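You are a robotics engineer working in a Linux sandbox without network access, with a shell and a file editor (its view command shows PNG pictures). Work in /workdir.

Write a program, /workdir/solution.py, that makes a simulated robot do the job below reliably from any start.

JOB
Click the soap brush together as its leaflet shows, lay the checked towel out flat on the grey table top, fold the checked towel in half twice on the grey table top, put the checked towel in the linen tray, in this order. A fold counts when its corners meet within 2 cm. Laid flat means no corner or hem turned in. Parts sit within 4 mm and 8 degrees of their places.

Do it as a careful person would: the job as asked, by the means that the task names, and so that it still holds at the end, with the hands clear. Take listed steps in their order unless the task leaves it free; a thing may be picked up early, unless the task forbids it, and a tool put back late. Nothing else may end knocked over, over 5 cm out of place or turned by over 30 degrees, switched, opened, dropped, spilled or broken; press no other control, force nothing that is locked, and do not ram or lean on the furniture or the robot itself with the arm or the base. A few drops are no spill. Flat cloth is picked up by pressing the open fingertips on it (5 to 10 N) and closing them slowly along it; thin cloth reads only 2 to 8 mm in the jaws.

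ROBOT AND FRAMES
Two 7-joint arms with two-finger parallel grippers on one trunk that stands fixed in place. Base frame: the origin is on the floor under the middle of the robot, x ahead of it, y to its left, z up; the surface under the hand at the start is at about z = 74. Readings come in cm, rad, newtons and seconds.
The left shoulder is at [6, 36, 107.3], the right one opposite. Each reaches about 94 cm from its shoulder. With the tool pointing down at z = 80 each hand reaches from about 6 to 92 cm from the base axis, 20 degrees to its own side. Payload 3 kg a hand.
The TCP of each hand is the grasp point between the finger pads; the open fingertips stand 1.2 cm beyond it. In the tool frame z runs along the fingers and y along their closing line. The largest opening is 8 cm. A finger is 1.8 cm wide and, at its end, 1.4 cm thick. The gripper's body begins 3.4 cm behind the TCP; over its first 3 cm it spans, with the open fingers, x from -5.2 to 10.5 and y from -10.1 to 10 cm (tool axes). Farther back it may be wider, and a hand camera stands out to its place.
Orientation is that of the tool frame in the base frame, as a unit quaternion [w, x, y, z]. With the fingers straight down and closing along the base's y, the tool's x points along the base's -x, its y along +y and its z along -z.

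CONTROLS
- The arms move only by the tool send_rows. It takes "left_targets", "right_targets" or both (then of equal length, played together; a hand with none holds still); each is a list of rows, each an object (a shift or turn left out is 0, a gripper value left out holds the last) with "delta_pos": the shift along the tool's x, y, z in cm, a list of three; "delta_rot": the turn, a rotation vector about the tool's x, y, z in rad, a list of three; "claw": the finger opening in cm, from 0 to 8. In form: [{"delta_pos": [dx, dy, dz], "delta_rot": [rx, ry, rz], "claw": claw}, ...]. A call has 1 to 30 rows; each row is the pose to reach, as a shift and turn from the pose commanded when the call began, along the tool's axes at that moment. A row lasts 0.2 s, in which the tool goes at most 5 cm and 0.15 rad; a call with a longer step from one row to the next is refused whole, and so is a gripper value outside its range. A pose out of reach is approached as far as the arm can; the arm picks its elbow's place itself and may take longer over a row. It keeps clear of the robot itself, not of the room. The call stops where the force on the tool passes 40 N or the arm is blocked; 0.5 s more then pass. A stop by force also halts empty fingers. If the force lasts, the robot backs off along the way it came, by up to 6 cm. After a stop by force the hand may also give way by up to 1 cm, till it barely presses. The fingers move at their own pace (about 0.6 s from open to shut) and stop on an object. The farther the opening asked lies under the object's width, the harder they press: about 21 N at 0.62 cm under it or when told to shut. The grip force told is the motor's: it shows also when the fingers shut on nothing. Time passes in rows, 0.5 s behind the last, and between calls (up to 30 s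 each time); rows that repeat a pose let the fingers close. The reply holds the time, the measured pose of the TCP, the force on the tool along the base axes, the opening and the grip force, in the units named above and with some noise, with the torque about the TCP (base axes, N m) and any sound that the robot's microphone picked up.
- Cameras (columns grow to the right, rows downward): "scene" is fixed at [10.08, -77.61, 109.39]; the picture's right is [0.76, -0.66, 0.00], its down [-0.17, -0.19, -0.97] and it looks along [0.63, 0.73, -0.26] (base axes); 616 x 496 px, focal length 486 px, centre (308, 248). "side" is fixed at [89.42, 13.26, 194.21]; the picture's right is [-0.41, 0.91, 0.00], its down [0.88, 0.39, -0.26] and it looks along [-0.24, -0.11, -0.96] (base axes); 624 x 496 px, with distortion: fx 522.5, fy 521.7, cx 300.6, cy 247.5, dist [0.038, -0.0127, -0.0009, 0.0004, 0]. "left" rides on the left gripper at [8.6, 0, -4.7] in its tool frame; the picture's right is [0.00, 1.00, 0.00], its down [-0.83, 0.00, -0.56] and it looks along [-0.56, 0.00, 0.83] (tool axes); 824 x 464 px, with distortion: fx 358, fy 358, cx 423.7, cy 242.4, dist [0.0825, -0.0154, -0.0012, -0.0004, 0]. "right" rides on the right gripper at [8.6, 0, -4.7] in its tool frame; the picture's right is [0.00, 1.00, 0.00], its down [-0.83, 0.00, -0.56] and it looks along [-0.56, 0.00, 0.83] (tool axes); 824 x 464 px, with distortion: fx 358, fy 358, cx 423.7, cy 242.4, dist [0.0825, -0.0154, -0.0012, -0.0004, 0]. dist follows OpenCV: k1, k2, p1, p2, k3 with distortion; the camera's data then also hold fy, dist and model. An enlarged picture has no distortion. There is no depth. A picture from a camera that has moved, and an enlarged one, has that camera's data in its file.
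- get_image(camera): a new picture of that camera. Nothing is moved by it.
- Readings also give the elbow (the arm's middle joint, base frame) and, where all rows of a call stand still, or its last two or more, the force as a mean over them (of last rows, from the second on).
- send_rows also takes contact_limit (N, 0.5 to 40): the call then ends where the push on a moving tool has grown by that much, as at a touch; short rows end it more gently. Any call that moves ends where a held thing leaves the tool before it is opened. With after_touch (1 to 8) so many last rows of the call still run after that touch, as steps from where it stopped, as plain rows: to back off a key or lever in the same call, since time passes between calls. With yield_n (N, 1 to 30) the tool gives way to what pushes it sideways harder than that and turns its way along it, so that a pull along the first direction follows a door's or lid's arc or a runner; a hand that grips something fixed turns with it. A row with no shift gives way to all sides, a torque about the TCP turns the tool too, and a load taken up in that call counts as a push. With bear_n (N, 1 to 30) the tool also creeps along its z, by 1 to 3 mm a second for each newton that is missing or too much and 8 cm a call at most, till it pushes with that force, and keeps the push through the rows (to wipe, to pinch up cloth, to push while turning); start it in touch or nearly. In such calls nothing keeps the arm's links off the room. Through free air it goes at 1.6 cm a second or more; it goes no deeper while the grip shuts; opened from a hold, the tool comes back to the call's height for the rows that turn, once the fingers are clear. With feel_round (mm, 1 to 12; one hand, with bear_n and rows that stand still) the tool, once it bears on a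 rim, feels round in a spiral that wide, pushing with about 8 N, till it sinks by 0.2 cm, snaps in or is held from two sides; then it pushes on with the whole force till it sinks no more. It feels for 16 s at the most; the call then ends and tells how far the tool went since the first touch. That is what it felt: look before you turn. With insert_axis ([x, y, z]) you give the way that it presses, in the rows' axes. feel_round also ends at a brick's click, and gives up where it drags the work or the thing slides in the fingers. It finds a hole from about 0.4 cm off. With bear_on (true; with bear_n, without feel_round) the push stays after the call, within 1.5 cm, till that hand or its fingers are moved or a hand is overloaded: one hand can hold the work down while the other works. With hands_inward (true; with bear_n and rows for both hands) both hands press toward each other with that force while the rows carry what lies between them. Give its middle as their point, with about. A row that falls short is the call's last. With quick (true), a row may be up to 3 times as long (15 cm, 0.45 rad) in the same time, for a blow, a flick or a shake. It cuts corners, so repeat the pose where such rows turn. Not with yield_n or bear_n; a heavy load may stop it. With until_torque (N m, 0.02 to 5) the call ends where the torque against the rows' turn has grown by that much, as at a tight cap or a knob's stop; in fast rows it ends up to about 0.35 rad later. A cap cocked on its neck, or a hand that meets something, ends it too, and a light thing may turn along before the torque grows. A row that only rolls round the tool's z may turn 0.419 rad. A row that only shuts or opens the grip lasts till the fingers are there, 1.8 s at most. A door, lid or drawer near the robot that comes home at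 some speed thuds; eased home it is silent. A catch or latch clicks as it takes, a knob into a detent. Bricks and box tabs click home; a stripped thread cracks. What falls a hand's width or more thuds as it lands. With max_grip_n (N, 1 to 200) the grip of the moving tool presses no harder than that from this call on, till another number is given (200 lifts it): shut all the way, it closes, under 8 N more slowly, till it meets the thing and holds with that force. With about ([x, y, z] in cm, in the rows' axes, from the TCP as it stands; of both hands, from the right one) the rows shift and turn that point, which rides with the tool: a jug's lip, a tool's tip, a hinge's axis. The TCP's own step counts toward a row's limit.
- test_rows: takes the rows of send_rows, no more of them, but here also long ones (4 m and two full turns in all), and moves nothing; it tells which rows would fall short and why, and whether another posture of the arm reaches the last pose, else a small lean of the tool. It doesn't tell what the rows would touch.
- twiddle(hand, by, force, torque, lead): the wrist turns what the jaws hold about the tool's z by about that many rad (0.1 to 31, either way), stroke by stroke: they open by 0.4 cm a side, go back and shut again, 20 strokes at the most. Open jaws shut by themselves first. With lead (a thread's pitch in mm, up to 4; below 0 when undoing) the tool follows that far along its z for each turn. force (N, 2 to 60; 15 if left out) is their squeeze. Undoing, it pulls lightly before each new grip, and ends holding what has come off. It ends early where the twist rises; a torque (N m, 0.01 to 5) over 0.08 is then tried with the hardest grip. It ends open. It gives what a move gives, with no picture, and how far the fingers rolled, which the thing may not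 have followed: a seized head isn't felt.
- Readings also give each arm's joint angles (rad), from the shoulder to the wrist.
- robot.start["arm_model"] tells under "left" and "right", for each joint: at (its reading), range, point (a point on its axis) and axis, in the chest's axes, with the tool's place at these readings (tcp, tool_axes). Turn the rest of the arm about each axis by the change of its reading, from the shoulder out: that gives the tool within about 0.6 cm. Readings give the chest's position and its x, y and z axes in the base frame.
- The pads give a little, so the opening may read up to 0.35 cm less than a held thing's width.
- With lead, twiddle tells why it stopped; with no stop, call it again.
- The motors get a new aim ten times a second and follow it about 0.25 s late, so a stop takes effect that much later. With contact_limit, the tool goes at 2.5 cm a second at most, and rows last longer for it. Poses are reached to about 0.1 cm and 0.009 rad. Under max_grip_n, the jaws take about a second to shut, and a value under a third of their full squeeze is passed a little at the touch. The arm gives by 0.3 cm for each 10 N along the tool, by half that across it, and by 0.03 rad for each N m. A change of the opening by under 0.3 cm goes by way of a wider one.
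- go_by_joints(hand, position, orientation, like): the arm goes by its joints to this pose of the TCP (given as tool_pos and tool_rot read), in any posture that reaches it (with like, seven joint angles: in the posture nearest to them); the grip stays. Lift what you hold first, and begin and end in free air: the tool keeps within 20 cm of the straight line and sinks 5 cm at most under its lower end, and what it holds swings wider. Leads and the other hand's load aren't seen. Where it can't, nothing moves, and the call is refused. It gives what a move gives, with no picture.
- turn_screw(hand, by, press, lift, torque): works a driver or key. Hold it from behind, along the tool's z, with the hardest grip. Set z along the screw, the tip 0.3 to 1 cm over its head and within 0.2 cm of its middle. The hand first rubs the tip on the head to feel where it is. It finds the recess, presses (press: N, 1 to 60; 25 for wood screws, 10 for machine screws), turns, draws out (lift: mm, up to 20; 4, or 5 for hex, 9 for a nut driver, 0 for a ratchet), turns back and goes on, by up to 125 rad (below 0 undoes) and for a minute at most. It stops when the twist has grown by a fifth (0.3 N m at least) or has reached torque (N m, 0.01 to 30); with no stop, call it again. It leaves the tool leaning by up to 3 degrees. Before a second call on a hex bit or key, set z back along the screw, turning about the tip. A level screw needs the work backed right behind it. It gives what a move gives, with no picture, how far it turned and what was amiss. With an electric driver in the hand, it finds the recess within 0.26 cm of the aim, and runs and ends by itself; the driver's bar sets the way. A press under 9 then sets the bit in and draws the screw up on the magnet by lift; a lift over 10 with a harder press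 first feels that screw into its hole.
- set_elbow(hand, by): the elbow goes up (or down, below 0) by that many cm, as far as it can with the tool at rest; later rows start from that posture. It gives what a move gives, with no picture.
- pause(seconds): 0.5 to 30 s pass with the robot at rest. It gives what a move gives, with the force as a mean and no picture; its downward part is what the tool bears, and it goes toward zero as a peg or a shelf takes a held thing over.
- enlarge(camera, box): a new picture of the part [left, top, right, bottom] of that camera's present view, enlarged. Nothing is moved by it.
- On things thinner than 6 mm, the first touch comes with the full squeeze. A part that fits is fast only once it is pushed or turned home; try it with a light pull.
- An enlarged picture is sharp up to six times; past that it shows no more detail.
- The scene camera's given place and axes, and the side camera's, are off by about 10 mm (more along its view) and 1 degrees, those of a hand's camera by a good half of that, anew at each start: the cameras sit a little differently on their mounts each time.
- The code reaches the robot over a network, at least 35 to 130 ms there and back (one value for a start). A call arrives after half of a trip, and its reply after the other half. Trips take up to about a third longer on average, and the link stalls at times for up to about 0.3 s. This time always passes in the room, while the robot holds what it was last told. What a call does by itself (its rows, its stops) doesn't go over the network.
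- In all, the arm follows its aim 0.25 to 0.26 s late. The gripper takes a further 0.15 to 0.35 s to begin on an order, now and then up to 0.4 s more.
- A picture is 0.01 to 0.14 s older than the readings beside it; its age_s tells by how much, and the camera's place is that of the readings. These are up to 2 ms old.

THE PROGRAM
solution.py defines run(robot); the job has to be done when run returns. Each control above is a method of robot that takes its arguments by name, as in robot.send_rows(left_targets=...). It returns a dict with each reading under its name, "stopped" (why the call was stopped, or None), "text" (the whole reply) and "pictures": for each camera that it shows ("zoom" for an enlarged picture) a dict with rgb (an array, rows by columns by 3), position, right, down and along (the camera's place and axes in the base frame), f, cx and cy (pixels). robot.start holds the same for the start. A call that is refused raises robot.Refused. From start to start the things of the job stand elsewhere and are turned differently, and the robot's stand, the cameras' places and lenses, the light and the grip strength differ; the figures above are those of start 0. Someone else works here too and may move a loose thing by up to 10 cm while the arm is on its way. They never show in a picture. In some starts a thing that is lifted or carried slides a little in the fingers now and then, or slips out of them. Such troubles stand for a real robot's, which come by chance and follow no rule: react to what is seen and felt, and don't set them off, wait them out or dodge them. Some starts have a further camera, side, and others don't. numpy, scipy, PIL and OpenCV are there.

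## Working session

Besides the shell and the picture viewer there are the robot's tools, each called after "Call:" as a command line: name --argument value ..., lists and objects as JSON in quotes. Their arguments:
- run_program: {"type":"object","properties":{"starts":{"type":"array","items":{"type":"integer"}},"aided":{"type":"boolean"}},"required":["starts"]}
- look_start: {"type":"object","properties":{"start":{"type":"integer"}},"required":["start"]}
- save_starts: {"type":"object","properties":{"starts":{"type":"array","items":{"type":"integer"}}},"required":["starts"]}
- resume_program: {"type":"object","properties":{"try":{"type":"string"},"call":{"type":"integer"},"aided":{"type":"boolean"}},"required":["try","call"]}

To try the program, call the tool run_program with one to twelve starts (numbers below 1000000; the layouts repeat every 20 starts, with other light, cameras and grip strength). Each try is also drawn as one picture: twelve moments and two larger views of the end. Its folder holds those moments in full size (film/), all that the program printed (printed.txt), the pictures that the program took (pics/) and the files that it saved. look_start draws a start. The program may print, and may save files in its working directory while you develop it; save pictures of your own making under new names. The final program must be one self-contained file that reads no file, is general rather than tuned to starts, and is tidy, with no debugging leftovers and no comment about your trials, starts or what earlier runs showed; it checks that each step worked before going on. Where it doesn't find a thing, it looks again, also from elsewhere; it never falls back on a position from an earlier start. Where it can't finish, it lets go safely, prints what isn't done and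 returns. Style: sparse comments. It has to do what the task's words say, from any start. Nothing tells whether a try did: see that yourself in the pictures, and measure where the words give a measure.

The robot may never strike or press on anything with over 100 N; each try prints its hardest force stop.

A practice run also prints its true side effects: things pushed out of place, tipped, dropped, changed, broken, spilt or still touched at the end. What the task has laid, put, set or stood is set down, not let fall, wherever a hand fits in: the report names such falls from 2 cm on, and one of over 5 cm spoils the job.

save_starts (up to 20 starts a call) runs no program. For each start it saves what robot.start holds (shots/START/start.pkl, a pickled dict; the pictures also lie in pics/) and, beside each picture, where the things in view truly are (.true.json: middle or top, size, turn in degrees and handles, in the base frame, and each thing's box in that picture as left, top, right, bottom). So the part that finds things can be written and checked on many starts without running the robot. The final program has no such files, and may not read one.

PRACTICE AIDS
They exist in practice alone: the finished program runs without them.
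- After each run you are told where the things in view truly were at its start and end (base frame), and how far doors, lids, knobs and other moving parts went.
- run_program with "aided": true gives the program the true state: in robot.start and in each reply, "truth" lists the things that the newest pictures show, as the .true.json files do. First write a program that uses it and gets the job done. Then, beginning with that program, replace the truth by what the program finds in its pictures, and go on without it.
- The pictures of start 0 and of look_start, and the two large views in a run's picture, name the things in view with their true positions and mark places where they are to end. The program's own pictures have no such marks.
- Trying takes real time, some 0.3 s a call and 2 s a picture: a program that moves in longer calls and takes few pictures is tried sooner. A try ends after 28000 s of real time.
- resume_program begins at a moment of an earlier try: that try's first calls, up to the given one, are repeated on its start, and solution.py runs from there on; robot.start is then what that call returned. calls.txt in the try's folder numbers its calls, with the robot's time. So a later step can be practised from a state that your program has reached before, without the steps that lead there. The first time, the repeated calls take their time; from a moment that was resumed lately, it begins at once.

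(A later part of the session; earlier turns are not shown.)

View /workdir/v/a.jpg

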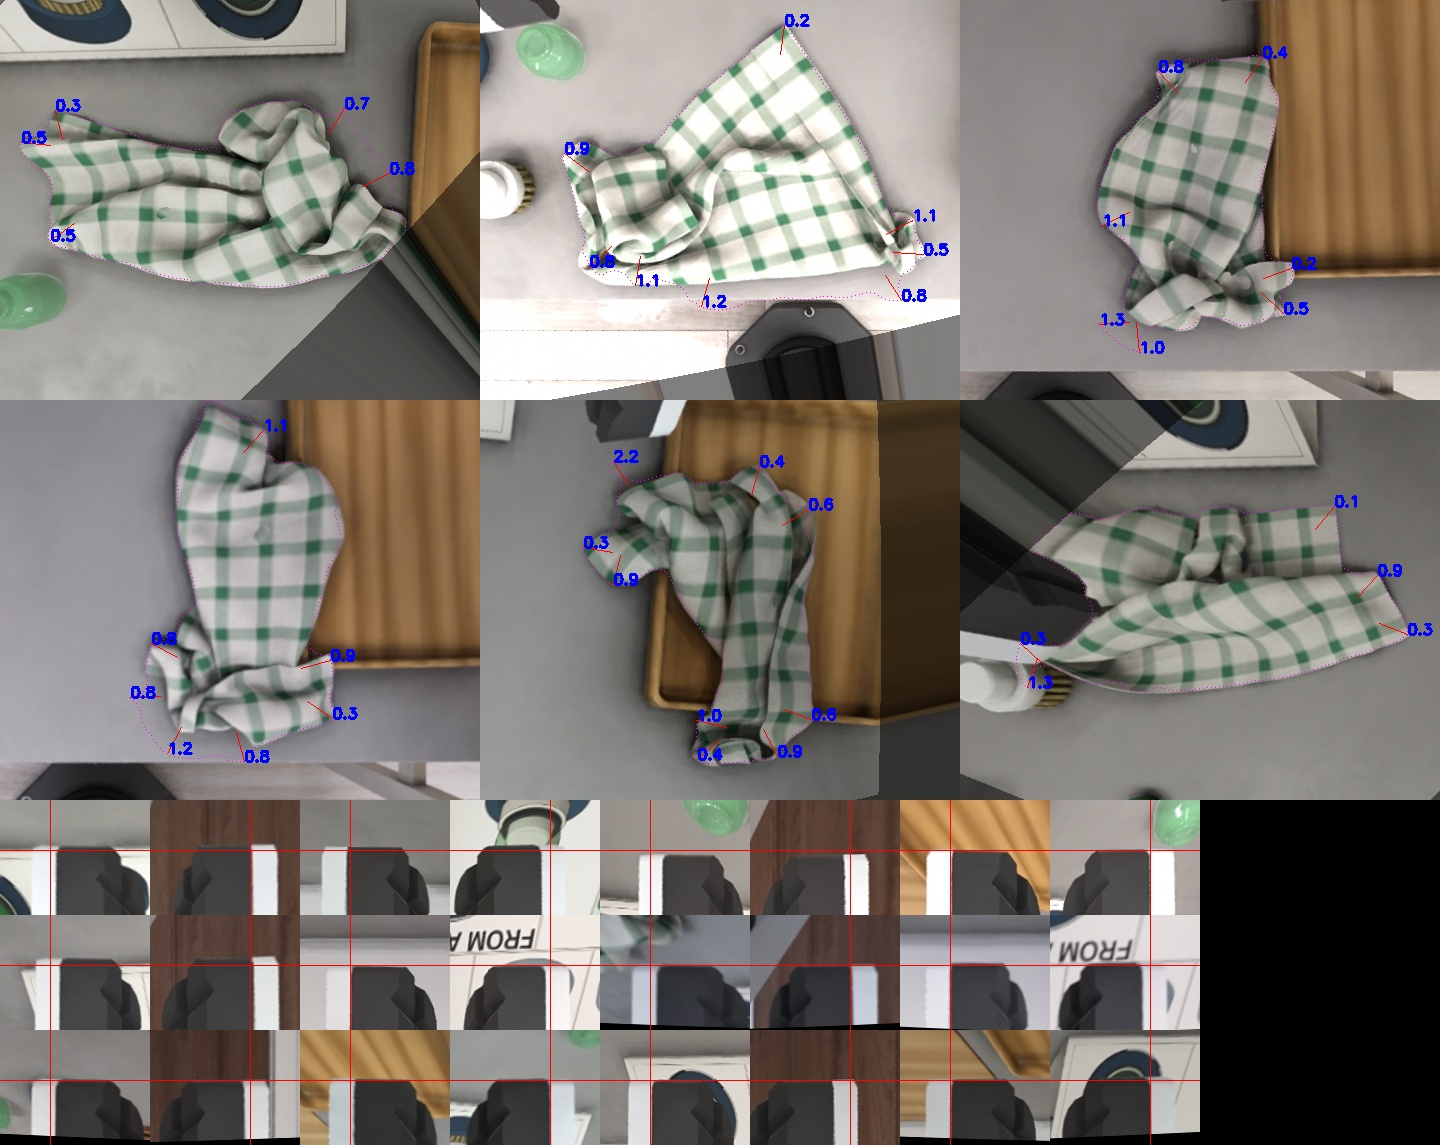

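```bash
cd /workdir && ls && cat src/a_base.py src/b_cam.py
```

```text
dev.py
mont.py
pics
runs
shots
show.sh
solution.py
src
start0
summ.py
t1.py
v
import itertools
import math

import cv2
import numpy as np
from scipy import ndimage, optimize
from scipy.spatial.transform import Rotation

HANDS = ("left", "right")
OTHER = {"left": "right", "right": "left"}
SIDE = {"left": 1.0, "right": -1.0}
DOWN = np.diag([-1.0, 1.0, -1.0])
UP = np.array([0.0, 0.0, 1.0])
TIP = 1.2
ARM_LENGTH, WRIST_OFFSET, WRIST_BACK = 71.9, 8.8, 20.7
CAMERA = np.array([8.6, 0.0, -4.7])


class Failed(Exception):
    """A step could not be done."""


def unit(v):
    v = np.asarray(v, float)
    return v / max(np.linalg.norm(v), 1e-9)


def dist(a, b):
    return float(np.linalg.norm(np.asarray(a, float) - np.asarray(b, float)))


def at(xy, z):
    return np.array([xy[0], xy[1], z], float)


def heading(angle):
    return np.array([math.cos(angle), math.sin(angle)])


def bearing(v):
    return math.atan2(v[1], v[0])


def left_of(v):
    return np.array([-v[1], v[0]])


def box_corners(xs, ys, zs):
    return np.array(list(itertools.product(xs, ys, zs)), float)


def wrap(angle, period=2 * math.pi):
    return (angle + period / 2) % period - period / 2


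def turn(vector):
    return Rotation.from_rotvec(np.asarray(vector, float)).as_matrix()


def rotvec(matrix):
    return Rotation.from_matrix(matrix).as_rotvec()


def down(yaw=0.0, pitch=0.0):
    """Fingers down, turned by yaw; a positive pitch swings the tips ahead."""
    return turn([0, 0, yaw]) @ turn([0, -pitch, 0]) @ DOWN


class Arms:
    """Moves both hands to poses given in the base frame."""

    def __init__(self, robot):
        self.robot = robot
        self.last = robot.start
        self.heard = ""
        chest = np.array(robot.start["chest position"], float)
        self.shoulder = {h: chest + robot.start["arm_model"][h]["point"][0] for h in HANDS}

    def pos(self, hand):
        return np.array(self.last[hand + "_tool_pos"], float)

    def rot(self, hand):
        w, x, y, z = self.last[hand + "_tool_rot"]
        return Rotation.from_quat([x, y, z, w]).as_matrix()

    def pose(self, hand):
        return self.pos(hand), self.rot(hand)

    def width(self, hand):
        return float(self.last[hand + "_gripper_width"])

    def force(self, hand):
        return np.array(self.last.get(hand + "_mean force", self.last[hand + "_contact_force"]), float)

    def slack(self, hand, position, rotation):
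        """How far the arm is from being stretched at this pose."""
        arm = np.asarray(position, float) - WRIST_BACK * rotation[:, 2] - self.shoulder[hand]
        along = arm @ rotation[:, 2]
        return ARM_LENGTH - math.hypot(along, math.sqrt(arm @ arm - along ** 2) - WRIST_OFFSET)

    def leaned(self, hand, position, rotation, spare=2.0):
        """The pose with the tool leaned outward just enough to reach it."""
        axis = unit(np.cross(np.asarray(position, float) - self.shoulder[hand], UP))
        for lean in np.arange(0, 1.1, 0.03):
            tilted = turn(lean * axis) @ rotation
            if self.slack(hand, position, tilted) > spare:
                break
        return np.asarray(position, float), tilted

    def send(self, rows, **options):
        """Plays rows of (position, rotation, opening or None); returns why they stopped, if they did."""
        count = max(len(r) for r in rows.values())
        for first in range(0, count, 30):
            targets = {}
            for hand, poses in rows.items():
                p0, r0 = self.pose(hand) if first == 0 else poses[first - 1][:2]
                if dist(p0, self.pos(hand)) > 1.0:
                    return "out of reach"
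                targets[hand + "_targets"] = out = []
                for p, r, claw in poses[first:first + 30]:
                    out.append({"delta_pos": (r0.T @ (p - p0)).tolist(), "delta_rot": rotvec(r0.T @ r).tolist()})
                    if claw is not None:
                        out[-1]["claw"] = float(np.clip(claw, 0, 8))
            self.last = self.robot.send_rows(**targets, **options)
            self.heard += str(self.last.get("heard", ""))
            if self.last["stopped"]:
                return self.last["stopped"]
        return None

    def move(self, *legs, speed=22.0, spin=0.7, claw=None, hold=0, **options):
        """Each leg maps hands to a position or to (position, rotation); the legs run one after another."""
        hands = [h for h in HANDS if any(h in leg for leg in legs)]
        now = {h: self.pose(h) for h in hands}
        rows = {h: [] for h in hands}
        for leg in legs:
            goal = dict(now)
            for h, g in leg.items():
                goal[h] = (np.asarray(g[0], float), g[1]) if isinstance(g, tuple) else (np.asarray(g, float), now[h][1])
            swing = {h: rotvec(now[h][1].T @ goal[h][1]) for h in hands}
            steps = max(max(dist(now[h][0], goal[h][0]) / speed, np.linalg.norm(swing[h]) / spin) for h in hands)
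            steps = max(1, math.ceil(steps / 0.2))
            for h in hands:
                for k in np.arange(1, steps + 1) / steps:
                    rows[h].append((now[h][0] + k * (goal[h][0] - now[h][0]), now[h][1] @ turn(k * swing[h]),
                                    (claw or {}).get(h)))
            now = goal
        return self.send({h: r + [r[-1]] * hold for h, r in rows.items()}, **options)

    def go(self, hand, *stops, claw=None, **options):
        return self.move(*({hand: s} for s in stops), claw={hand: claw}, **options)

    def grip(self, hands, *openings, **options):
        return self.send({h: [(*self.pose(h), w) for w in openings] for h in hands}, **options)

    def wait(self, seconds):
        self.last = self.robot.pause(seconds=seconds)


class View:
    """A picture with the place of its camera; mount corrects that place (shift and turn, camera axes)."""

    def __init__(self, picture, mount=None):
        self.rgb = np.asarray(picture["rgb"], np.uint8)
        self.lens = np.array([[picture["f"], 0, picture["cx"] - 0.5],
                              [0, picture.get("fy", picture["f"]), picture["cy"] - 0.5], [0, 0, 1]], float)
        self.warp = np.array(picture.get("dist", np.zeros(5)), float)
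        self.told = (np.array(picture["position"], float),
                     np.array([picture["right"], picture["down"], picture["along"]], float).T)
        self.clear = np.ones(self.rgb.shape[:2], np.uint8)
        self.remount(np.zeros(6) if mount is None else mount)

    def remount(self, mount):
        self.eye = self.told[0] + self.told[1] @ mount[:3]
        self.axes = self.told[1] @ turn(mount[3:])

    def pixels(self, points):
        q = (np.asarray(points, float) - self.eye) @ self.axes
        x, y = (np.clip(q[..., i] / np.maximum(q[..., 2], 1e-3), -1.5, 1.5) for i in (0, 1))
        k1, k2, p1, p2, k3 = self.warp
        rr = x * x + y * y
        gain = 1 + rr * (k1 + rr * (k2 + rr * k3))
        u = x * gain + 2 * p1 * x * y + p2 * (rr + 2 * x * x)
        v = y * gain + p1 * (rr + 2 * y * y) + 2 * p2 * x * y
        return np.stack([self.lens[0, 0] * u + self.lens[0, 2], self.lens[1, 1] * v + self.lens[1, 2]], -1)

    def own_rays(self, pixels):
        flat = cv2.undistortPointsIter(np.asarray(pixels, float).reshape(-1, 1, 2), self.lens, self.warp, None, None,
                                       (cv2.TERM_CRITERIA_COUNT, 20, 0)).reshape(-1, 2)
        rays = np.column_stack([flat, np.ones(len(flat))])
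        return rays / np.linalg.norm(rays, axis=1, keepdims=True)

    def rays(self, pixels):
        return self.own_rays(pixels) @ self.axes.T

    def hide(self, points):
        """Marks the outline of a convex body as not to be looked at."""
        if ((points - self.eye) @ self.axes[:, 2]).min() > 0.5:
            cv2.fillConvexPoly(self.clear, cv2.convexHull(self.pixels(points).astype(np.int32)), 0)

    def slide(self, point, z):
        """The point at height z on the line of sight through the given one."""
        ray = np.asarray(point, float) - self.eye
        return self.eye + ray * ((z - self.eye[2]) / ray[..., 2:])


def meet(eyes, rays):
    """The points nearest to bundles of lines; both arrays are (points, lines, 3)."""
    across = np.eye(3) - rays[..., :, None] * rays[..., None, :]
    return np.linalg.solve(across.sum(1) + 1e-9 * np.eye(3), (across @ eyes[..., None]).sum(1))[..., 0]


def match_features(views):
    """Pairs of sight lines to the same spots: (view, view, own ray, own ray) as arrays."""
    sift = cv2.SIFT_create(900, contrastThreshold=0.025)
    found = []
    for view in views:
        keys, codes = sift.detectAndCompute(cv2.cvtColor(view.rgb, cv2.COLOR_RGB2GRAY), None)
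        found.append((view.own_rays(np.array([k.pt for k in keys]) - 0.25), codes) if len(keys) > 9 else None)
    pairs = []
    for i, j in itertools.combinations([k for k, f in enumerate(found) if f], 2):
        base = unit(views[j].eye - views[i].eye)
        normals = np.cross(base, found[i][0] @ views[i].axes.T)
        normals /= np.linalg.norm(normals, axis=1, keepdims=True)
        near = (np.abs(normals @ (found[j][0] @ views[j].axes.T).T) < 0.06).astype(np.uint8)
        for two in cv2.BFMatcher().knnMatch(found[i][1], found[j][1], 2, near):
            if len(two) == 2 and two[0].distance < 0.7 * two[1].distance:
                pairs.append((i, j, found[i][0][two[0].queryIdx], found[j][0][two[0].trainIdx]))
    return [np.array(column) for column in zip(*pairs)]


def fit_mounts(views, owners):
    """Finds how the hand cameras sit, so that sight lines meet. Returns the mounts and the points seen."""
    pairs = match_features(views)
    if not pairs or len(pairs[0]) < 60:
        raise Failed("the hand cameras see too little to be aligned")
    index = np.column_stack(pairs[:2])
    own = np.stack(pairs[2:], 1)

    def lines(x):
        for view, hand in zip(views, owners):
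            view.remount(x[:6] if hand == "left" else x[6:])
        axes = np.array([v.axes for v in views])[index]
        return np.array([v.eye for v in views])[index], (axes @ own[..., None])[..., 0]

    def gaps(x):
        eyes, rays = lines(x)
        base = eyes[:, 1] - eyes[:, 0]
        n0, n1 = np.cross(base, rays[:, 0]), np.cross(base, rays[:, 1])
        return 358 * (n0 * rays[:, 1]).sum(1) / np.sqrt((n0 ** 2).sum(1) + (n1 ** 2).sum(1))

    prior = 0.3 / np.tile([0.5, 0.5, 0.5, 0.01, 0.01, 0.01], 2)
    x = np.zeros(12)
    for scale in (3.0, 1.0, 0.4):
        x = optimize.least_squares(lambda v: np.concatenate([gaps(v), prior * v]), x, loss="cauchy", f_scale=scale,
                                   x_scale=1 / prior, max_nfev=15).x
    eyes, rays = lines(x)
    sound = (np.abs(gaps(x)) < 0.7) & ((rays[:, 0] * rays[:, 1]).sum(1) < 0.99)
    return {"left": x[:6], "right": x[6:]}, meet(eyes[sound], rays[sound])


class Plan:
    """A picture redrawn on a level plane as seen from above, x upward and y to the left."""

    def __init__(self, view, middle, half, z, cell=0.1):
        self.view, self.z, self.cell = view, z, cell
        self.origin = np.asarray(middle, float)[:2] + half
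        rows, cols = np.mgrid[:int(2 * half[0] / cell), :int(2 * half[1] / cell)]
        self.xy = np.stack([self.origin[0] - cell * rows, self.origin[1] - cell * cols], -1)
        uv = view.pixels(np.dstack([self.xy, np.full(rows.shape, z)])).astype(np.float32)
        self.rgb = cv2.remap(view.rgb, uv, None, cv2.INTER_LINEAR, borderMode=cv2.BORDER_REPLICATE)
        self.seen = cv2.remap(view.clear, uv, None, cv2.INTER_NEAREST) > 0

    def place(self, pixels):
        return self.origin - self.cell * np.asarray(pixels, float)[..., ::-1]

    def pixel(self, places):
        return ((self.origin - np.asarray(places, float)[..., :2]) / self.cell)[..., ::-1]

    def sample(self, layer, places):
        p = self.pixel(places)
        return ndimage.map_coordinates(np.asarray(layer, np.float32), [p[..., 1], p[..., 0]], order=1)


def disc(radius):
    size = 2 * int(round(radius)) + 1
    return cv2.getStructuringElement(cv2.MORPH_ELLIPSE, (size, size))


def clearance(mask):
    """Each pixel's distance from the mask."""
    return cv2.distanceTransform((~mask).astype(np.uint8), cv2.DIST_L2, 5)


def closed(mask, radius):
    return clearance(clearance(mask) > radius) > radius


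def opened(mask, radius):
    return cv2.morphologyEx(mask.astype(np.uint8), cv2.MORPH_OPEN, disc(radius)) > 0


def blobs(mask, least=1):
    """The connected pieces of a mask, largest first."""
    count, labels, stats, _ = cv2.connectedComponentsWithStats(mask.astype(np.uint8))
    order = sorted(range(1, count), key=lambda k: -stats[k, cv2.CC_STAT_AREA])
    return [labels == k for k in order[:25] if stats[k, cv2.CC_STAT_AREA] >= least]


def blur(layer, sigma):
    return cv2.GaussianBlur(np.asarray(layer, np.float32), (0, 0), sigma)


def tones(rgb, sigma=0.8):
    """Brightness, greenness and warmth on a log scale, on which shading changes only the first."""
    r, g, b = np.moveaxis(np.log(blur(rgb, sigma) + 3), -1, 0)
    return (r + g + b) / 3, g - (r + b) / 2, r - b


def spread_over(layer, known, sigma):
    """A smooth continuation of a layer from where it is known."""
    small = [cv2.resize(np.float32(a), None, fx=0.125, fy=0.125, interpolation=cv2.INTER_AREA)
             for a in (layer * known, known)]
    level = float(np.median(layer[known])) if known.any() else float(np.median(layer))
    field = (blur(small[0], sigma / 8) + 1e-3 * level) / (blur(small[1], sigma / 8) + 1e-3)
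    return cv2.resize(field, layer.shape[::-1])


class Eyes:
    """Takes pictures with the hand cameras."""

    SIGHT = unit([-0.44, 0.0, 0.90])

    def __init__(self, robot, arms):
        self.robot, self.arms = robot, arms
        self.mounts = {h: np.zeros(6) for h in HANDS}
        self.first = {h: (robot.start["pictures"][h], *arms.pose(h)) for h in HANDS}

    def pose_for(self, hand, target, distance, yaw=0.0, pitch=-0.45):
        """A pose from which the target is seen clear of the fingers, from as steep as the arm allows."""
        for lean in np.arange(pitch, 0.9, 0.05):
            rotation = down(yaw, lean)
            position = np.asarray(target, float) - rotation @ (CAMERA + distance * self.SIGHT)
            if self.arms.slack(hand, position, rotation) > 3.0:
                break
        return position, rotation

    def look(self, hand, points=None):
        """A view from this hand, enlarged to the given points if there are any."""
        position, rotation = self.arms.pose(hand)
        if points is None:
            picture = self.robot.get_image(camera=hand)["pictures"][hand]
        else:
            picture, p0, r0 = self.first[hand]
            uv = View(picture, self.mounts[hand]).pixels((points - position) @ rotation @ r0.T + p0)
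            size = np.array(picture["rgb"].shape[1::-1])
            low = np.clip(uv.min(0), 0, size - 80)
            high = np.clip(uv.max(0), low + 80, size)
            picture = self.robot.enlarge(camera=hand, box=[int(v) for v in (*low, *high)])["pictures"]["zoom"]
        view = View(picture, self.mounts[hand])
        for side in (-1, 1):
            inner = self.arms.width(hand) / 2 - 0.2
            finger = np.vstack([box_corners((-1.1, 1.1), (inner, inner + 1.9), (-0.5, TIP + 0.1)),
                                box_corners((-1.3, 1.3), (inner, inner + 3.6), (-3.4,))])
            view.hide(finger * [1, side, 1] @ rotation.T + position)
        position, rotation = self.arms.pose(OTHER[hand])
        view.hide(box_corners((-5, 5), (-10.5, 10.5), (-12, -3)) @ rotation.T + position)
        return view
```

```bash
cd /workdir && cat src/e_cloth.py src/f_towel.py dev.py solution.py show.sh mont.py
```

```text
LONG, SHORT = 40.0, 30.0


class Corner:
    """A convex point of the towel's outline."""

    def __init__(self, place, inward, flaw):
        self.place, self.inward, self.flaw = place, inward, flaw


def cloth_layers(rgb, seen, cell):
    """The greenness of a picture and the mask of the checked cloth in it."""
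    light, green, warm = tones(rgb)
    if not seen.any():
        return green, seen
    plain = seen & (np.abs(warm - np.median(warm[seen & (np.abs(warm) < 0.45)])) < 0.15)
    green = green - np.percentile(green[plain], 20)
    warm = warm - np.median(warm[plain])
    stripes = opened(seen & (green > 0.045) & (warm < 0.2) & (warm > -0.15 - 1.5 * green), 1)
    away = clearance(stripes) * cell
    table = plain & (away > 3.0)
    white = plain & (away < 3.0) & (light - spread_over(light, table, 4 / cell) > 0.1)
    pieces = blobs(closed(stripes | opened(white, 1), 1.5 / cell))
    if not pieces:
        return green, np.zeros_like(seen)
    return green, ndimage.binary_fill_holes(max(pieces, key=lambda m: (m & stripes).sum()))


class Cloth:
    """The towel as it shows in a plan of the table."""

    def __init__(self, plan):
        self.plan = plan
        self.green, self.mask = cloth_layers(plan.rgb, plan.seen, plan.cell)
        self.area = self.mask.sum() * plan.cell ** 2
        self.outline = np.zeros((0, 2))
        if self.area > 20:
            contours, _ = cv2.findContours(self.mask.astype(np.uint8), cv2.RETR_EXTERNAL, cv2.CHAIN_APPROX_NONE)
            ring = ndimage.gaussian_filter1d(plan.place(max(contours, key=len)[:, 0]), 1.5, axis=0, mode="wrap")
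            run = np.concatenate([[0], np.cumsum(np.linalg.norm(np.diff(ring, axis=0), axis=1))])
            self.outline = np.column_stack([np.interp(np.arange(0, run[-1], 0.1), run, c) for c in ring.T])
            self.middle = plan.xy[self.mask].mean(0)

    def corners(self):
        """The outline's points; the flaw tells how far each is from a square corner with straight sides."""
        ring = self.outline
        if len(ring) < 150:
            return []
        sides = {n: [np.arctan2(*(np.roll(ring, s * n, 0) - ring).T[::-1]) for s in (1, -1)] for n in (12, 25, 45)}
        angle = {n: (a - b) % (2 * math.pi) for n, (a, b) in sides.items()}
        hidden = self.plan.sample(clearance(~np.pad(self.plan.seen[1:-1, 1:-1], 1)), ring) * self.plan.cell < 1.0
        found = []
        for i in np.flatnonzero((angle[25] == ndimage.minimum_filter1d(angle[25], 35, mode="wrap"))
                                & (angle[25] < 2.5) & ~hidden):
            bent = sum(abs(wrap(sides[12][k][i] - sides[45][k][i])) for k in (0, 1))
            found.append(Corner(ring[i], heading(sides[45][1][i] + angle[45][i] / 2),
                                abs(angle[25][i] - 1.65) + 0.7 * bent))
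        return found


class Lost(Exception):
    """The towel is not, or no longer, held as planned."""


class Towel:
    """Lays the towel out, folds it and puts it in the tray."""

    def __init__(self, arms, eyes, site):
        self.arms, self.eyes, self.site = arms, eyes, site
        self.twist = {}

    def spot(self, ahead, left):
        """A place given from the middle of the room chosen for the towel."""
        axis = heading(self.site.room_angle)
        return self.site.room + ahead * axis + left * left_of(axis)

    def see(self, hand, middle, half, z=0.2):
        z += self.site.z
        view = self.eyes.look(hand, at(middle, z) + box_corners((-half[0], half[0]), (-half[1], half[1]), (0,)))
        for body in self.site.bodies():
            view.hide(body)
        plan = Plan(view, middle, half, z)
        plan.seen &= self.site.on_table(plan.xy)
        return Cloth(plan)

    def lookout(self, hand, middle, distance=46):
        return self.eyes.pose_for(hand, at(middle, self.site.z), distance)

    def aside(self, hand):
        return self.arms.leaned(hand, at(self.spot(-8, SIDE[hand] * 36), self.site.z + 32), down())

    def holding(self, hand, place, height, inward):
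        """The pose in which a hand holds its pinch so that the cloth leaves it at the given bearing."""
        yaw = self.site.room_angle + inward + self.twist[hand]
        return self.arms.leaned(hand, at(place, self.site.z + TIP + height), down(yaw))

    def carry(self, *legs, **options):
        stopped = self.arms.move(*legs, **options)
        if any(self.arms.width(h) < 0.08 for h in self.twist) or (stopped and "contact_limit" not in options):
            raise Lost(stopped)
        return stopped

    def pinch(self, grips, opening=5.0, press=8.0):
        """Pinches up the cloth; grips maps hands to (place, direction into the cloth, its bearing later on)."""
        arms, z = self.arms, self.site.z + TIP
        poses, twist = {}, {}
        for hand, (place, inward, later) in grips.items():
            twist[hand] = min((-math.pi / 2, math.pi / 2), key=lambda t: sum(
                wrap(b + t + SIDE[hand] * 0.7) ** 2 for b in (bearing(inward), later)))
            poses[hand] = arms.leaned(hand, at(place, z), down(bearing(inward) + twist[hand]), 0.4)
        arms.move({h: arms.leaned(h, p + 9 * UP, r, 0.4) for h, (p, r) in poses.items()},
                  {h: (p + 1.6 * UP, r) for h, (p, r) in poses.items()}, claw=dict.fromkeys(grips, opening))
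        arms.move({h: (p + 0.5 * UP, r) for h, (p, r) in poses.items()}, contact_limit=4)
        self.shut(grips, opening, press)
        self.twist.update(twist)
        return all(arms.width(h) > 0.1 for h in grips)

    def shut(self, hands, opening, press):
        self.arms.grip(hands, opening, opening, 0, 0, bear_n=press, max_grip_n=25)

    def release(self, hands, opening=4.0):
        self.arms.grip(hands, opening)
        for hand in hands:
            self.twist.pop(hand, None)

    def hang_length(self):
        """How far the towel hangs below the right hand, seen from the side by the left one."""
        view = self.eyes.look("left")
        for body in self.site.bodies():
            view.hide(body)
        top = self.arms.pos("right") + TIP * self.arms.rot("right")[:, 2]
        across = unit(np.cross(top - view.eye, UP))
        drop, aside = np.mgrid[15:56:0.15, -15:15:0.15]
        uv = view.pixels(top - drop[..., None] * UP + aside[..., None] * across).astype(np.float32)
        seen = cv2.remap(view.clear, uv, None, cv2.INTER_NEAREST) > 0
        _, green, warm = tones(cv2.remap(view.rgb, uv, None, cv2.INTER_LINEAR))
        stripes = opened(seen & (green - np.percentile(green[seen], 25) > 0.05)
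                         & (warm - np.median(warm[seen]) < 0.2), 1)
        pieces = blobs(closed(stripes, 12), 800)
        return drop[pieces[0]].max() + 1.0 if pieces else 25.0

    def trail(self):
        """Lets the towel hang from the right hand and draws its lowest corner out on the table."""
        arms = self.arms
        start = self.spot(-2, 13)
        watch = (at(start + [-8, 36], self.site.z + 30), down(-1.35, 0.75))
        self.carry({"right": arms.leaned("right", arms.pos("right") + 15 * UP, arms.rot("right"))},
                   {"right": self.holding("right", start, 53, math.pi / 2), "left": watch}, hold=2)
        length = self.hang_length()
        by_corner = length > 44
        path = [(0, length + 1), (9, length - 4), (24, length - 16), (38, length - 27) if by_corner else (30, 4)]
        legs = [{"right": self.holding("right", self.spot(-2, 13 - run), height, math.pi / 2)} for run, height in path]
        legs[-1]["left"] = self.lookout("left", self.spot(-2, 10), 40)
        self.carry(*legs, speed=18)
        cloth = self.see("left", self.spot(-2, 4), (17, 22))
        out = left_of(heading(self.site.room_angle))
        tail = max(cloth.corners(), key=lambda c: c.place @ out - 4 * c.flaw, default=None)
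        if tail is None:
            raise Lost("no corner trails on the table")
        return tail, by_corner

    def stretch(self, most):
        """Draws the hands apart until the cloth between them is taut; returns their distance."""
        arms = self.arms
        gap = arms.pos("left") - arms.pos("right")
        step = unit(gap) * (most - np.linalg.norm(gap)) / 2
        self.carry({h: arms.pos(h) + SIDE[h] * step for h in HANDS}, contact_limit=2.0)
        return dist(*(arms.pos(h) + TIP * arms.rot(h)[:, 2] for h in HANDS))

    def both(self, ahead, span, height, slant=0.0):
        """Poses for both hands abreast; the slant turns their pinches toward the cloth that trails ahead."""
        return {h: self.holding(h, self.spot(ahead, SIDE[h] * span / 2), height, -SIDE[h] * (math.pi / 2 - slant))
                for h in HANDS}

    def rise(self, hands, by):
        return {h: self.arms.leaned(h, self.arms.pos(h) + by * UP, self.arms.rot(h), 0.4) for h in hands}

    def open_diagonal(self):
        """With opposite corners in hand, draws the other two out on the table and frees the right hand."""
        self.carry(self.rise(["left"], 8), self.both(8, 38, 28))
        span = self.stretch(48) - 1.0
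        self.carry(self.both(11, span, 26), self.both(4, span, 21), self.both(-13, span, 4), speed=18)
        self.release(["right"])
        self.carry(self.rise(["right"], 10), {"right": self.lookout("right", self.spot(2, -6), 42)})
        cloth = self.see("right", self.spot(0, 0), (19, 27))
        goal = self.spot(10, -7)
        tip = min(cloth.corners(), key=lambda c: dist(c.place, goal) + 6 * c.flaw, default=None)
        if tip is None:
            raise Lost("no third corner shows")
        return tip

    def lay(self, way):
        """Lifts the towel by two neighbouring corners and lays it out, moving ahead (1) or back (-1)."""
        slant = -way * math.pi / 4
        self.carry(self.rise(HANDS, 10), self.both(-way * 4, 27, 30, slant), self.both(-way * 13, 31, 32, slant))
        span = self.stretch(40) - 0.8
        path = [(-18, 30), (-11, 25), (0, 14), (9, 4.5), (12, 2.0)]
        self.carry(*(self.both(way * ahead, span, height, slant) for ahead, height in path), speed=16)
        self.release(HANDS, 5.0)
        self.arms.move(self.rise(HANDS, 10), {"left": self.aside("left"), "right": self.lookout("right", self.spot(0, 0))},
                       claw={"right": 8})
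        return self.see("right", self.spot(0, 0), (21, 28))
import sys,glob,time,pickle,json
for _f in sorted(glob.glob('/workdir/src/*.py')):
    exec(compile(open(_f).read(),_f,'exec'))
np.set_printoptions(precision=2,suppress=True,linewidth=200)
T0=time.time()
def truth(r):
    return {t['name']:t for t in r.get('truth',[])}
def log(A,tag,hands=HANDS):
    r=A.last
    extra=[l for l in r['text'].split('\n') if not l.startswith(('left_','right_','chest','time','left joints','right joints'))]
    print(f"[{time.time()-T0:.0f}|{r['time']}] {tag}", *(f"{h[0]}:{r[h+'_tool_pos']} w{r[h+'_gripper_width']} g{r[h+'_grip_force']} F{A.force(h)}" for h in hands), [e[:150] for e in extra] or '')
def pj(c,p):
    d=np.array(p)-c['position']; z=d@c['along']
    return c['cx']+c['f']*(d@c['right'])/z, c['cy']+c['f']*(d@c['down'])/z, z
def zoom(robot,cam,p,half,c=None):
    c=c or robot.get_image(camera=cam)['pictures'][cam]
    u,v,z=pj(c,p); h=half*c['f']/z
    H,W=c['rgb'].shape[:2]
    return robot.enlarge(camera=cam,box=[int(max(0,u-h)),int(max(0,v-h)),int(min(W,u+h)),int(min(H,v+h))])
import builtins,os
_LOG=open('log.txt','a',buffering=1) if '/runs/' in os.getcwd() else sys.stdout
def print(*a,**k): builtins.print(*a,file=_LOG,**k)
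def tw(r):
    t=truth(r).get('checked towel')
    return t and (t['own_corners'],t['lies_open'])
def loadpic(f):
    d=json.load(open(f[:-4]+'.json')); d['rgb']=cv2.imread(f)[:,:,::-1].copy(); return d

CAM=np.array([8.6,0,-4.7]); ALONG=np.array([-0.563,0,0.826])
def viewpose(target,d,yaw,pitch,roll=0):
    R=turn([roll,0,0])@down(yaw,pitch)
    return (np.array(target)-d*(R@ALONG)-R@CAM,R)
_N=[0]
def snap(A,h,tag,box=None,mount=None):
    r=A.robot.get_image(camera=h) if box is None else A.robot.enlarge(camera=h,box=box)
    p=r['pictures'][h if box is None else 'zoom']; _N[0]+=1
    os.makedirs('d',exist_ok=True); n=f'd/{_N[0]:03d}_{tag}_{h}'
    cv2.imwrite(n+'.png',p['rgb'][:,:,::-1])
    d={k:(v.tolist() if hasattr(v,'tolist') else v) for k,v in p.items() if k!='rgb'}
    d['last']={k:v for k,v in A.last.items() if k.startswith(('left_','right_'))}; d['truth']=r.get('truth')
    json.dump(d,open(n+'.json','w'))
    TR.update(truth(r))
    return View(p,mount)
TR={}

class Spy:
    """wraps robot: logs every call, saves pictures with truth"""
    def __init__(s,robot): s.r=robot; s.start=robot.start; s.Refused=robot.Refused; s.last=robot.start; s.n=0; TR.update(truth(robot.start))
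    def __getattr__(s,name):
        f=getattr(s.r,name)
        def call(**k):
            import inspect
            s.n+=1; r=f(**k); TR.update(truth(r))
            who=[fr.function for fr in inspect.stack(0)[1:7] if fr.function not in('send','move','go','grip','carry','look','run','<module>','_run_code','_run_module_as_main','wrapped')][:2]
            if 'left_tool_pos' in r:
                s.last=r
                hs=[h for h in HANDS if h+'_targets' in k] or HANDS
                extra=[l[:110] for l in r['text'].split('\n') if not l.startswith(('left_','right_','chest','time','left joints','right joints'))]
                extra=['touch' if 'as much as was asked' in e else e for e in extra]
                print(f"{s.n} [{time.time()-T0:.0f}|{r['time']}] {'<'.join(who)}", *(f"{h[0]}:{np.round(r[h+'_tool_pos'],1).tolist()} w{r[h+'_gripper_width']} g{r[h+'_grip_force']:.0f} F{np.round(r[h+'_contact_force']).astype(int).tolist()}".replace(', ',',') for h in hs), *extra)
            for cam,p in r.get('pictures',{}).items():
                os.makedirs('d',exist_ok=True); n=f"d/{s.n:03d}_{who[-1] if who else 'run'}_{k['camera']}"
                cv2.imwrite(n+'.png',p['rgb'][:,:,::-1])
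                d={a:(v.tolist() if hasattr(v,'tolist') else v) for a,v in p.items() if a!='rgb'}
                d['last']={a:v for a,v in s.last.items() if a.startswith(('left_','right_'))}; d['truth']=r.get('truth')
                json.dump(d,open(n+'.json','w')); CUR[0]=n
                if tw(r) and 'towel' in SHOW: print(s.n,'   truth',tw(r))
            return r
        return call
CUR=['d/000']; SHOW={'towel'}
def drawcloth(c):
    im=c.plan.rgb[:,:,::-1].copy(); im[~c.plan.seen]//=2
    for p in c.plan.pixel(c.outline[::4]): cv2.circle(im,tuple(np.int32(p).tolist()),0,(255,0,255),-1)
    for k in c.corners():
        a,b=(tuple(np.int32(c.plan.pixel(p)).tolist()) for p in (k.place,k.place+3*k.inward))
        cv2.line(im,a,b,(0,0,255),1); cv2.putText(im,f'{k.flaw:.1f}',a,0,0.5,(255,0,0),2)
    return im
def hook():
    ci=Cloth.__init__
    def wrapped(self,plan,*a,**k):
        ci(self,plan,*a,**k); im=drawcloth(self)
        if 'checked towel' in TR:
            for i,p in enumerate(TR['checked towel']['own_corners']):
                q=tuple(np.int32(plan.pixel(plan.view.slide(p,plan.z))).tolist()); cv2.circle(im,q,5,(0,255,255),1); cv2.putText(im,str(i),(q[0]-16,q[1]+14),0,0.5,(0,255,255),2)
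        cv2.imwrite(CUR[0]+'_plan.jpg',im)
        np.savez_compressed(CUR[0]+'_plan.npz',rgb=plan.rgb,seen=plan.seen,origin=plan.origin,cell=plan.cell,z=plan.z,eye=plan.view.eye)
    Cloth.__init__=wrapped
class TrueSite:
    def __init__(s):
        s.z=74.0; s.tb=np.array(TR['grey table top']['top'][:2]); t=TR['linen tray']
        s.room=np.array([s.tb[0]-30.75+18.5,t.get('top',t.get('centre'))[1]+12.5+22]); s.room_angle=0.0
    def on_table(s,xy): return (np.abs(xy-s.tb)<[30.5,47.7]).all(-1)
    def bodies(s):
        out=[]
        for n,t in TR.items():
            if n in('brush dish','bristle head','soap chamber','push top'):
                r=t['size'][0]/2+0.7; out.append(np.array([[t['centre'][0]+r*math.cos(a),t['centre'][1]+r*math.sin(a),z] for a in np.arange(0,6.28,0.5) for z in t['foot_top_z']]))
            if n=='soap brush leaflet':
                out.append(np.array([[x,y,z] for y in(-22,22) for x,z in((-10.5,0),(10,0),(4,27))])@turn([0,0,math.radians(t['yaw']+90)]).T+at(t['centre'],74))
        return out
def xcal(A,E):
    V=[E.look(h) for h in HANDS]
    A.move({h:at(A.pos(h),108) for h in HANDS})
    for x,y,d,yaw,pitch,roll in [(78,12,60,0.3,0.3,0),(68,0,50,0.9,0.0,0.15),(64,0,50,-0.3,-0.45,0.55),(58,18,50,-0.6,-0.8,0.15),(64,22,62,0,-0.45,0)]:
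        A.move({h:viewpose([x,SIDE[h]*y,74],d,-SIDE[h]*yaw,pitch,-SIDE[h]*roll) for h in HANDS},hold=1)
        V+=[E.look(h) for h in HANDS]
    E.mounts,P=fit_mounts(V,HANDS*6); print('mounts',{h:m.tolist() for h,m in E.mounts.items()})
def sidepic(robot,p,half=28):
    return zoom(robot,'scene',p,half,robot.start['pictures'].get('scene'))
exec(open('/workdir/dev.py').read())
def run(robot):
    A=Arms(robot); TR.update(truth(robot.start))
    for h in HANDS: snap(A,h,'cal')
    A.move({h:at(A.pos(h),108) for h in HANDS})
    for x,y,d,yaw,pitch,roll in [(78,12,60,0.3,0.3,0),(68,0,50,0.9,0.0,0.15),(64,0,50,-0.3,-0.45,0.55),(64,22,62,0,-0.45,0),(58,18,50,-0.6,-0.8,0.15)]:
        A.move({h:viewpose([x,SIDE[h]*y,74],d,-SIDE[h]*yaw,pitch,-SIDE[h]*roll) for h in HANDS},hold=1); log(A,'view'); print(A.last['left_tool_rot'],A.last['left_joint angles'])
        V={h:snap(A,h,'cal') for h in HANDS}
    C=np.array(TR['checked towel']['own_corners']); tb=np.array(TR['grey table top']['top']); x0=tb[0]-30.75
    yc=TR['linen tray'].get('top',TR['linen tray'].get('centre'))[1]+13+21
    A.move({h:(np.array([50,yc+SIDE[h]*28,105]),down(0)) for h in HANDS})
    for h,c in (('right',C[3]),('left',C[0])):
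        inw=xinward(V[h],c); g=c[:2]+3.7*inw; yaw=wrap(bearing(inw)+math.pi/2,math.pi); print(h,c,inw,yaw)
        xpinch(A,h,g,yaw)
        if h=='right': A.go(h,at(g,80),at(g+[0,-12],85))
    A.move({h:at(A.pos(h),90) for h in HANDS},{h:(np.array([x0+20,yc+SIDE[h]*14,112]),A.rot(h)) for h in HANDS}); log(A,'up')
    A.move({h:(A.pos(h),down(-SIDE[h]*1.2)) for h in HANDS}); log(A,'turned')
    A.move({h:A.pos(h)+[0,SIDE[h]*5,0] for h in HANDS},contact_limit=2.5); log(A,'stretch')
    snap(A,'scene','hang'); print(TR['checked towel'])
    Y={h:A.pos(h)[1]-SIDE[h]*0.5 for h in HANDS}
    A.move(*({h:[x0+x,Y[h],z] for h in HANDS} for x,z in [(32,108),(32,102),(22,93),(7,78),(5,76.5)]),speed=15); log(A,'laid')
    for h in HANDS: snap(A,h,'laid')
    A.grip(HANDS,2,4,5); A.move({h:at(A.pos(h),90) for h in HANDS},speed=12)
    A.move({'left':(np.array([45,45,110]),down(0)),'right':viewpose([x0+18,yc,74],45,0,-0.5)},hold=1,claw={'right':8})
    snap(A,'right','flat');  print(TR['checked towel'])
    snap(A,'right','flatz',box=[160,90,690,390])
#!/bin/bash
# show.sh 'run glob' 'picture glob(s)' cols width
cd /workdir
F=""
for R in $(ls -d runs/$1); do for p in $2; do F="$F $(ls $R/d/*$p*.png $R/d/*$p*.jpg 2>/dev/null)"; done; done
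python3 mont.py v/a.jpg ${3:-3} ${4:-560} $F
import sys,cv2,numpy as np
def mont(ims,cols,w=None,labels=None):
    ims=[cv2.imread(i) if isinstance(i,str) else i for i in ims]
    if w:
        h=w*np.median([i.shape[0]/i.shape[1] for i in ims])
        ks=[min(w/i.shape[1],h/i.shape[0]) for i in ims]
        ims=[cv2.resize(i,None,fx=k,fy=k,interpolation=cv2.INTER_AREA if k<1 else cv2.INTER_CUBIC) for i,k in zip(ims,ks)]
    H=max(i.shape[0] for i in ims);W=max(i.shape[1] for i in ims)
    rows=(len(ims)+cols-1)//cols
    o=np.zeros((rows*H,cols*W,3),np.uint8)
    for k,i in enumerate(ims):
        y,x=k//cols*H,k%cols*W
        o[y:y+i.shape[0],x:x+i.shape[1]]=i
        if labels: cv2.putText(o,str(labels[k]),(x+4,y+16),0,0.5,(0,0,255),2)
    return o
if __name__=='__main__':
    fs=sys.argv[4:]
    cv2.imwrite(sys.argv[1],mont(fs,int(sys.argv[2]),int(sys.argv[3]),[f.split('/')[1].split('start')[-1]+':'+f.split('/')[-1][:-4] for f in fs]))
```

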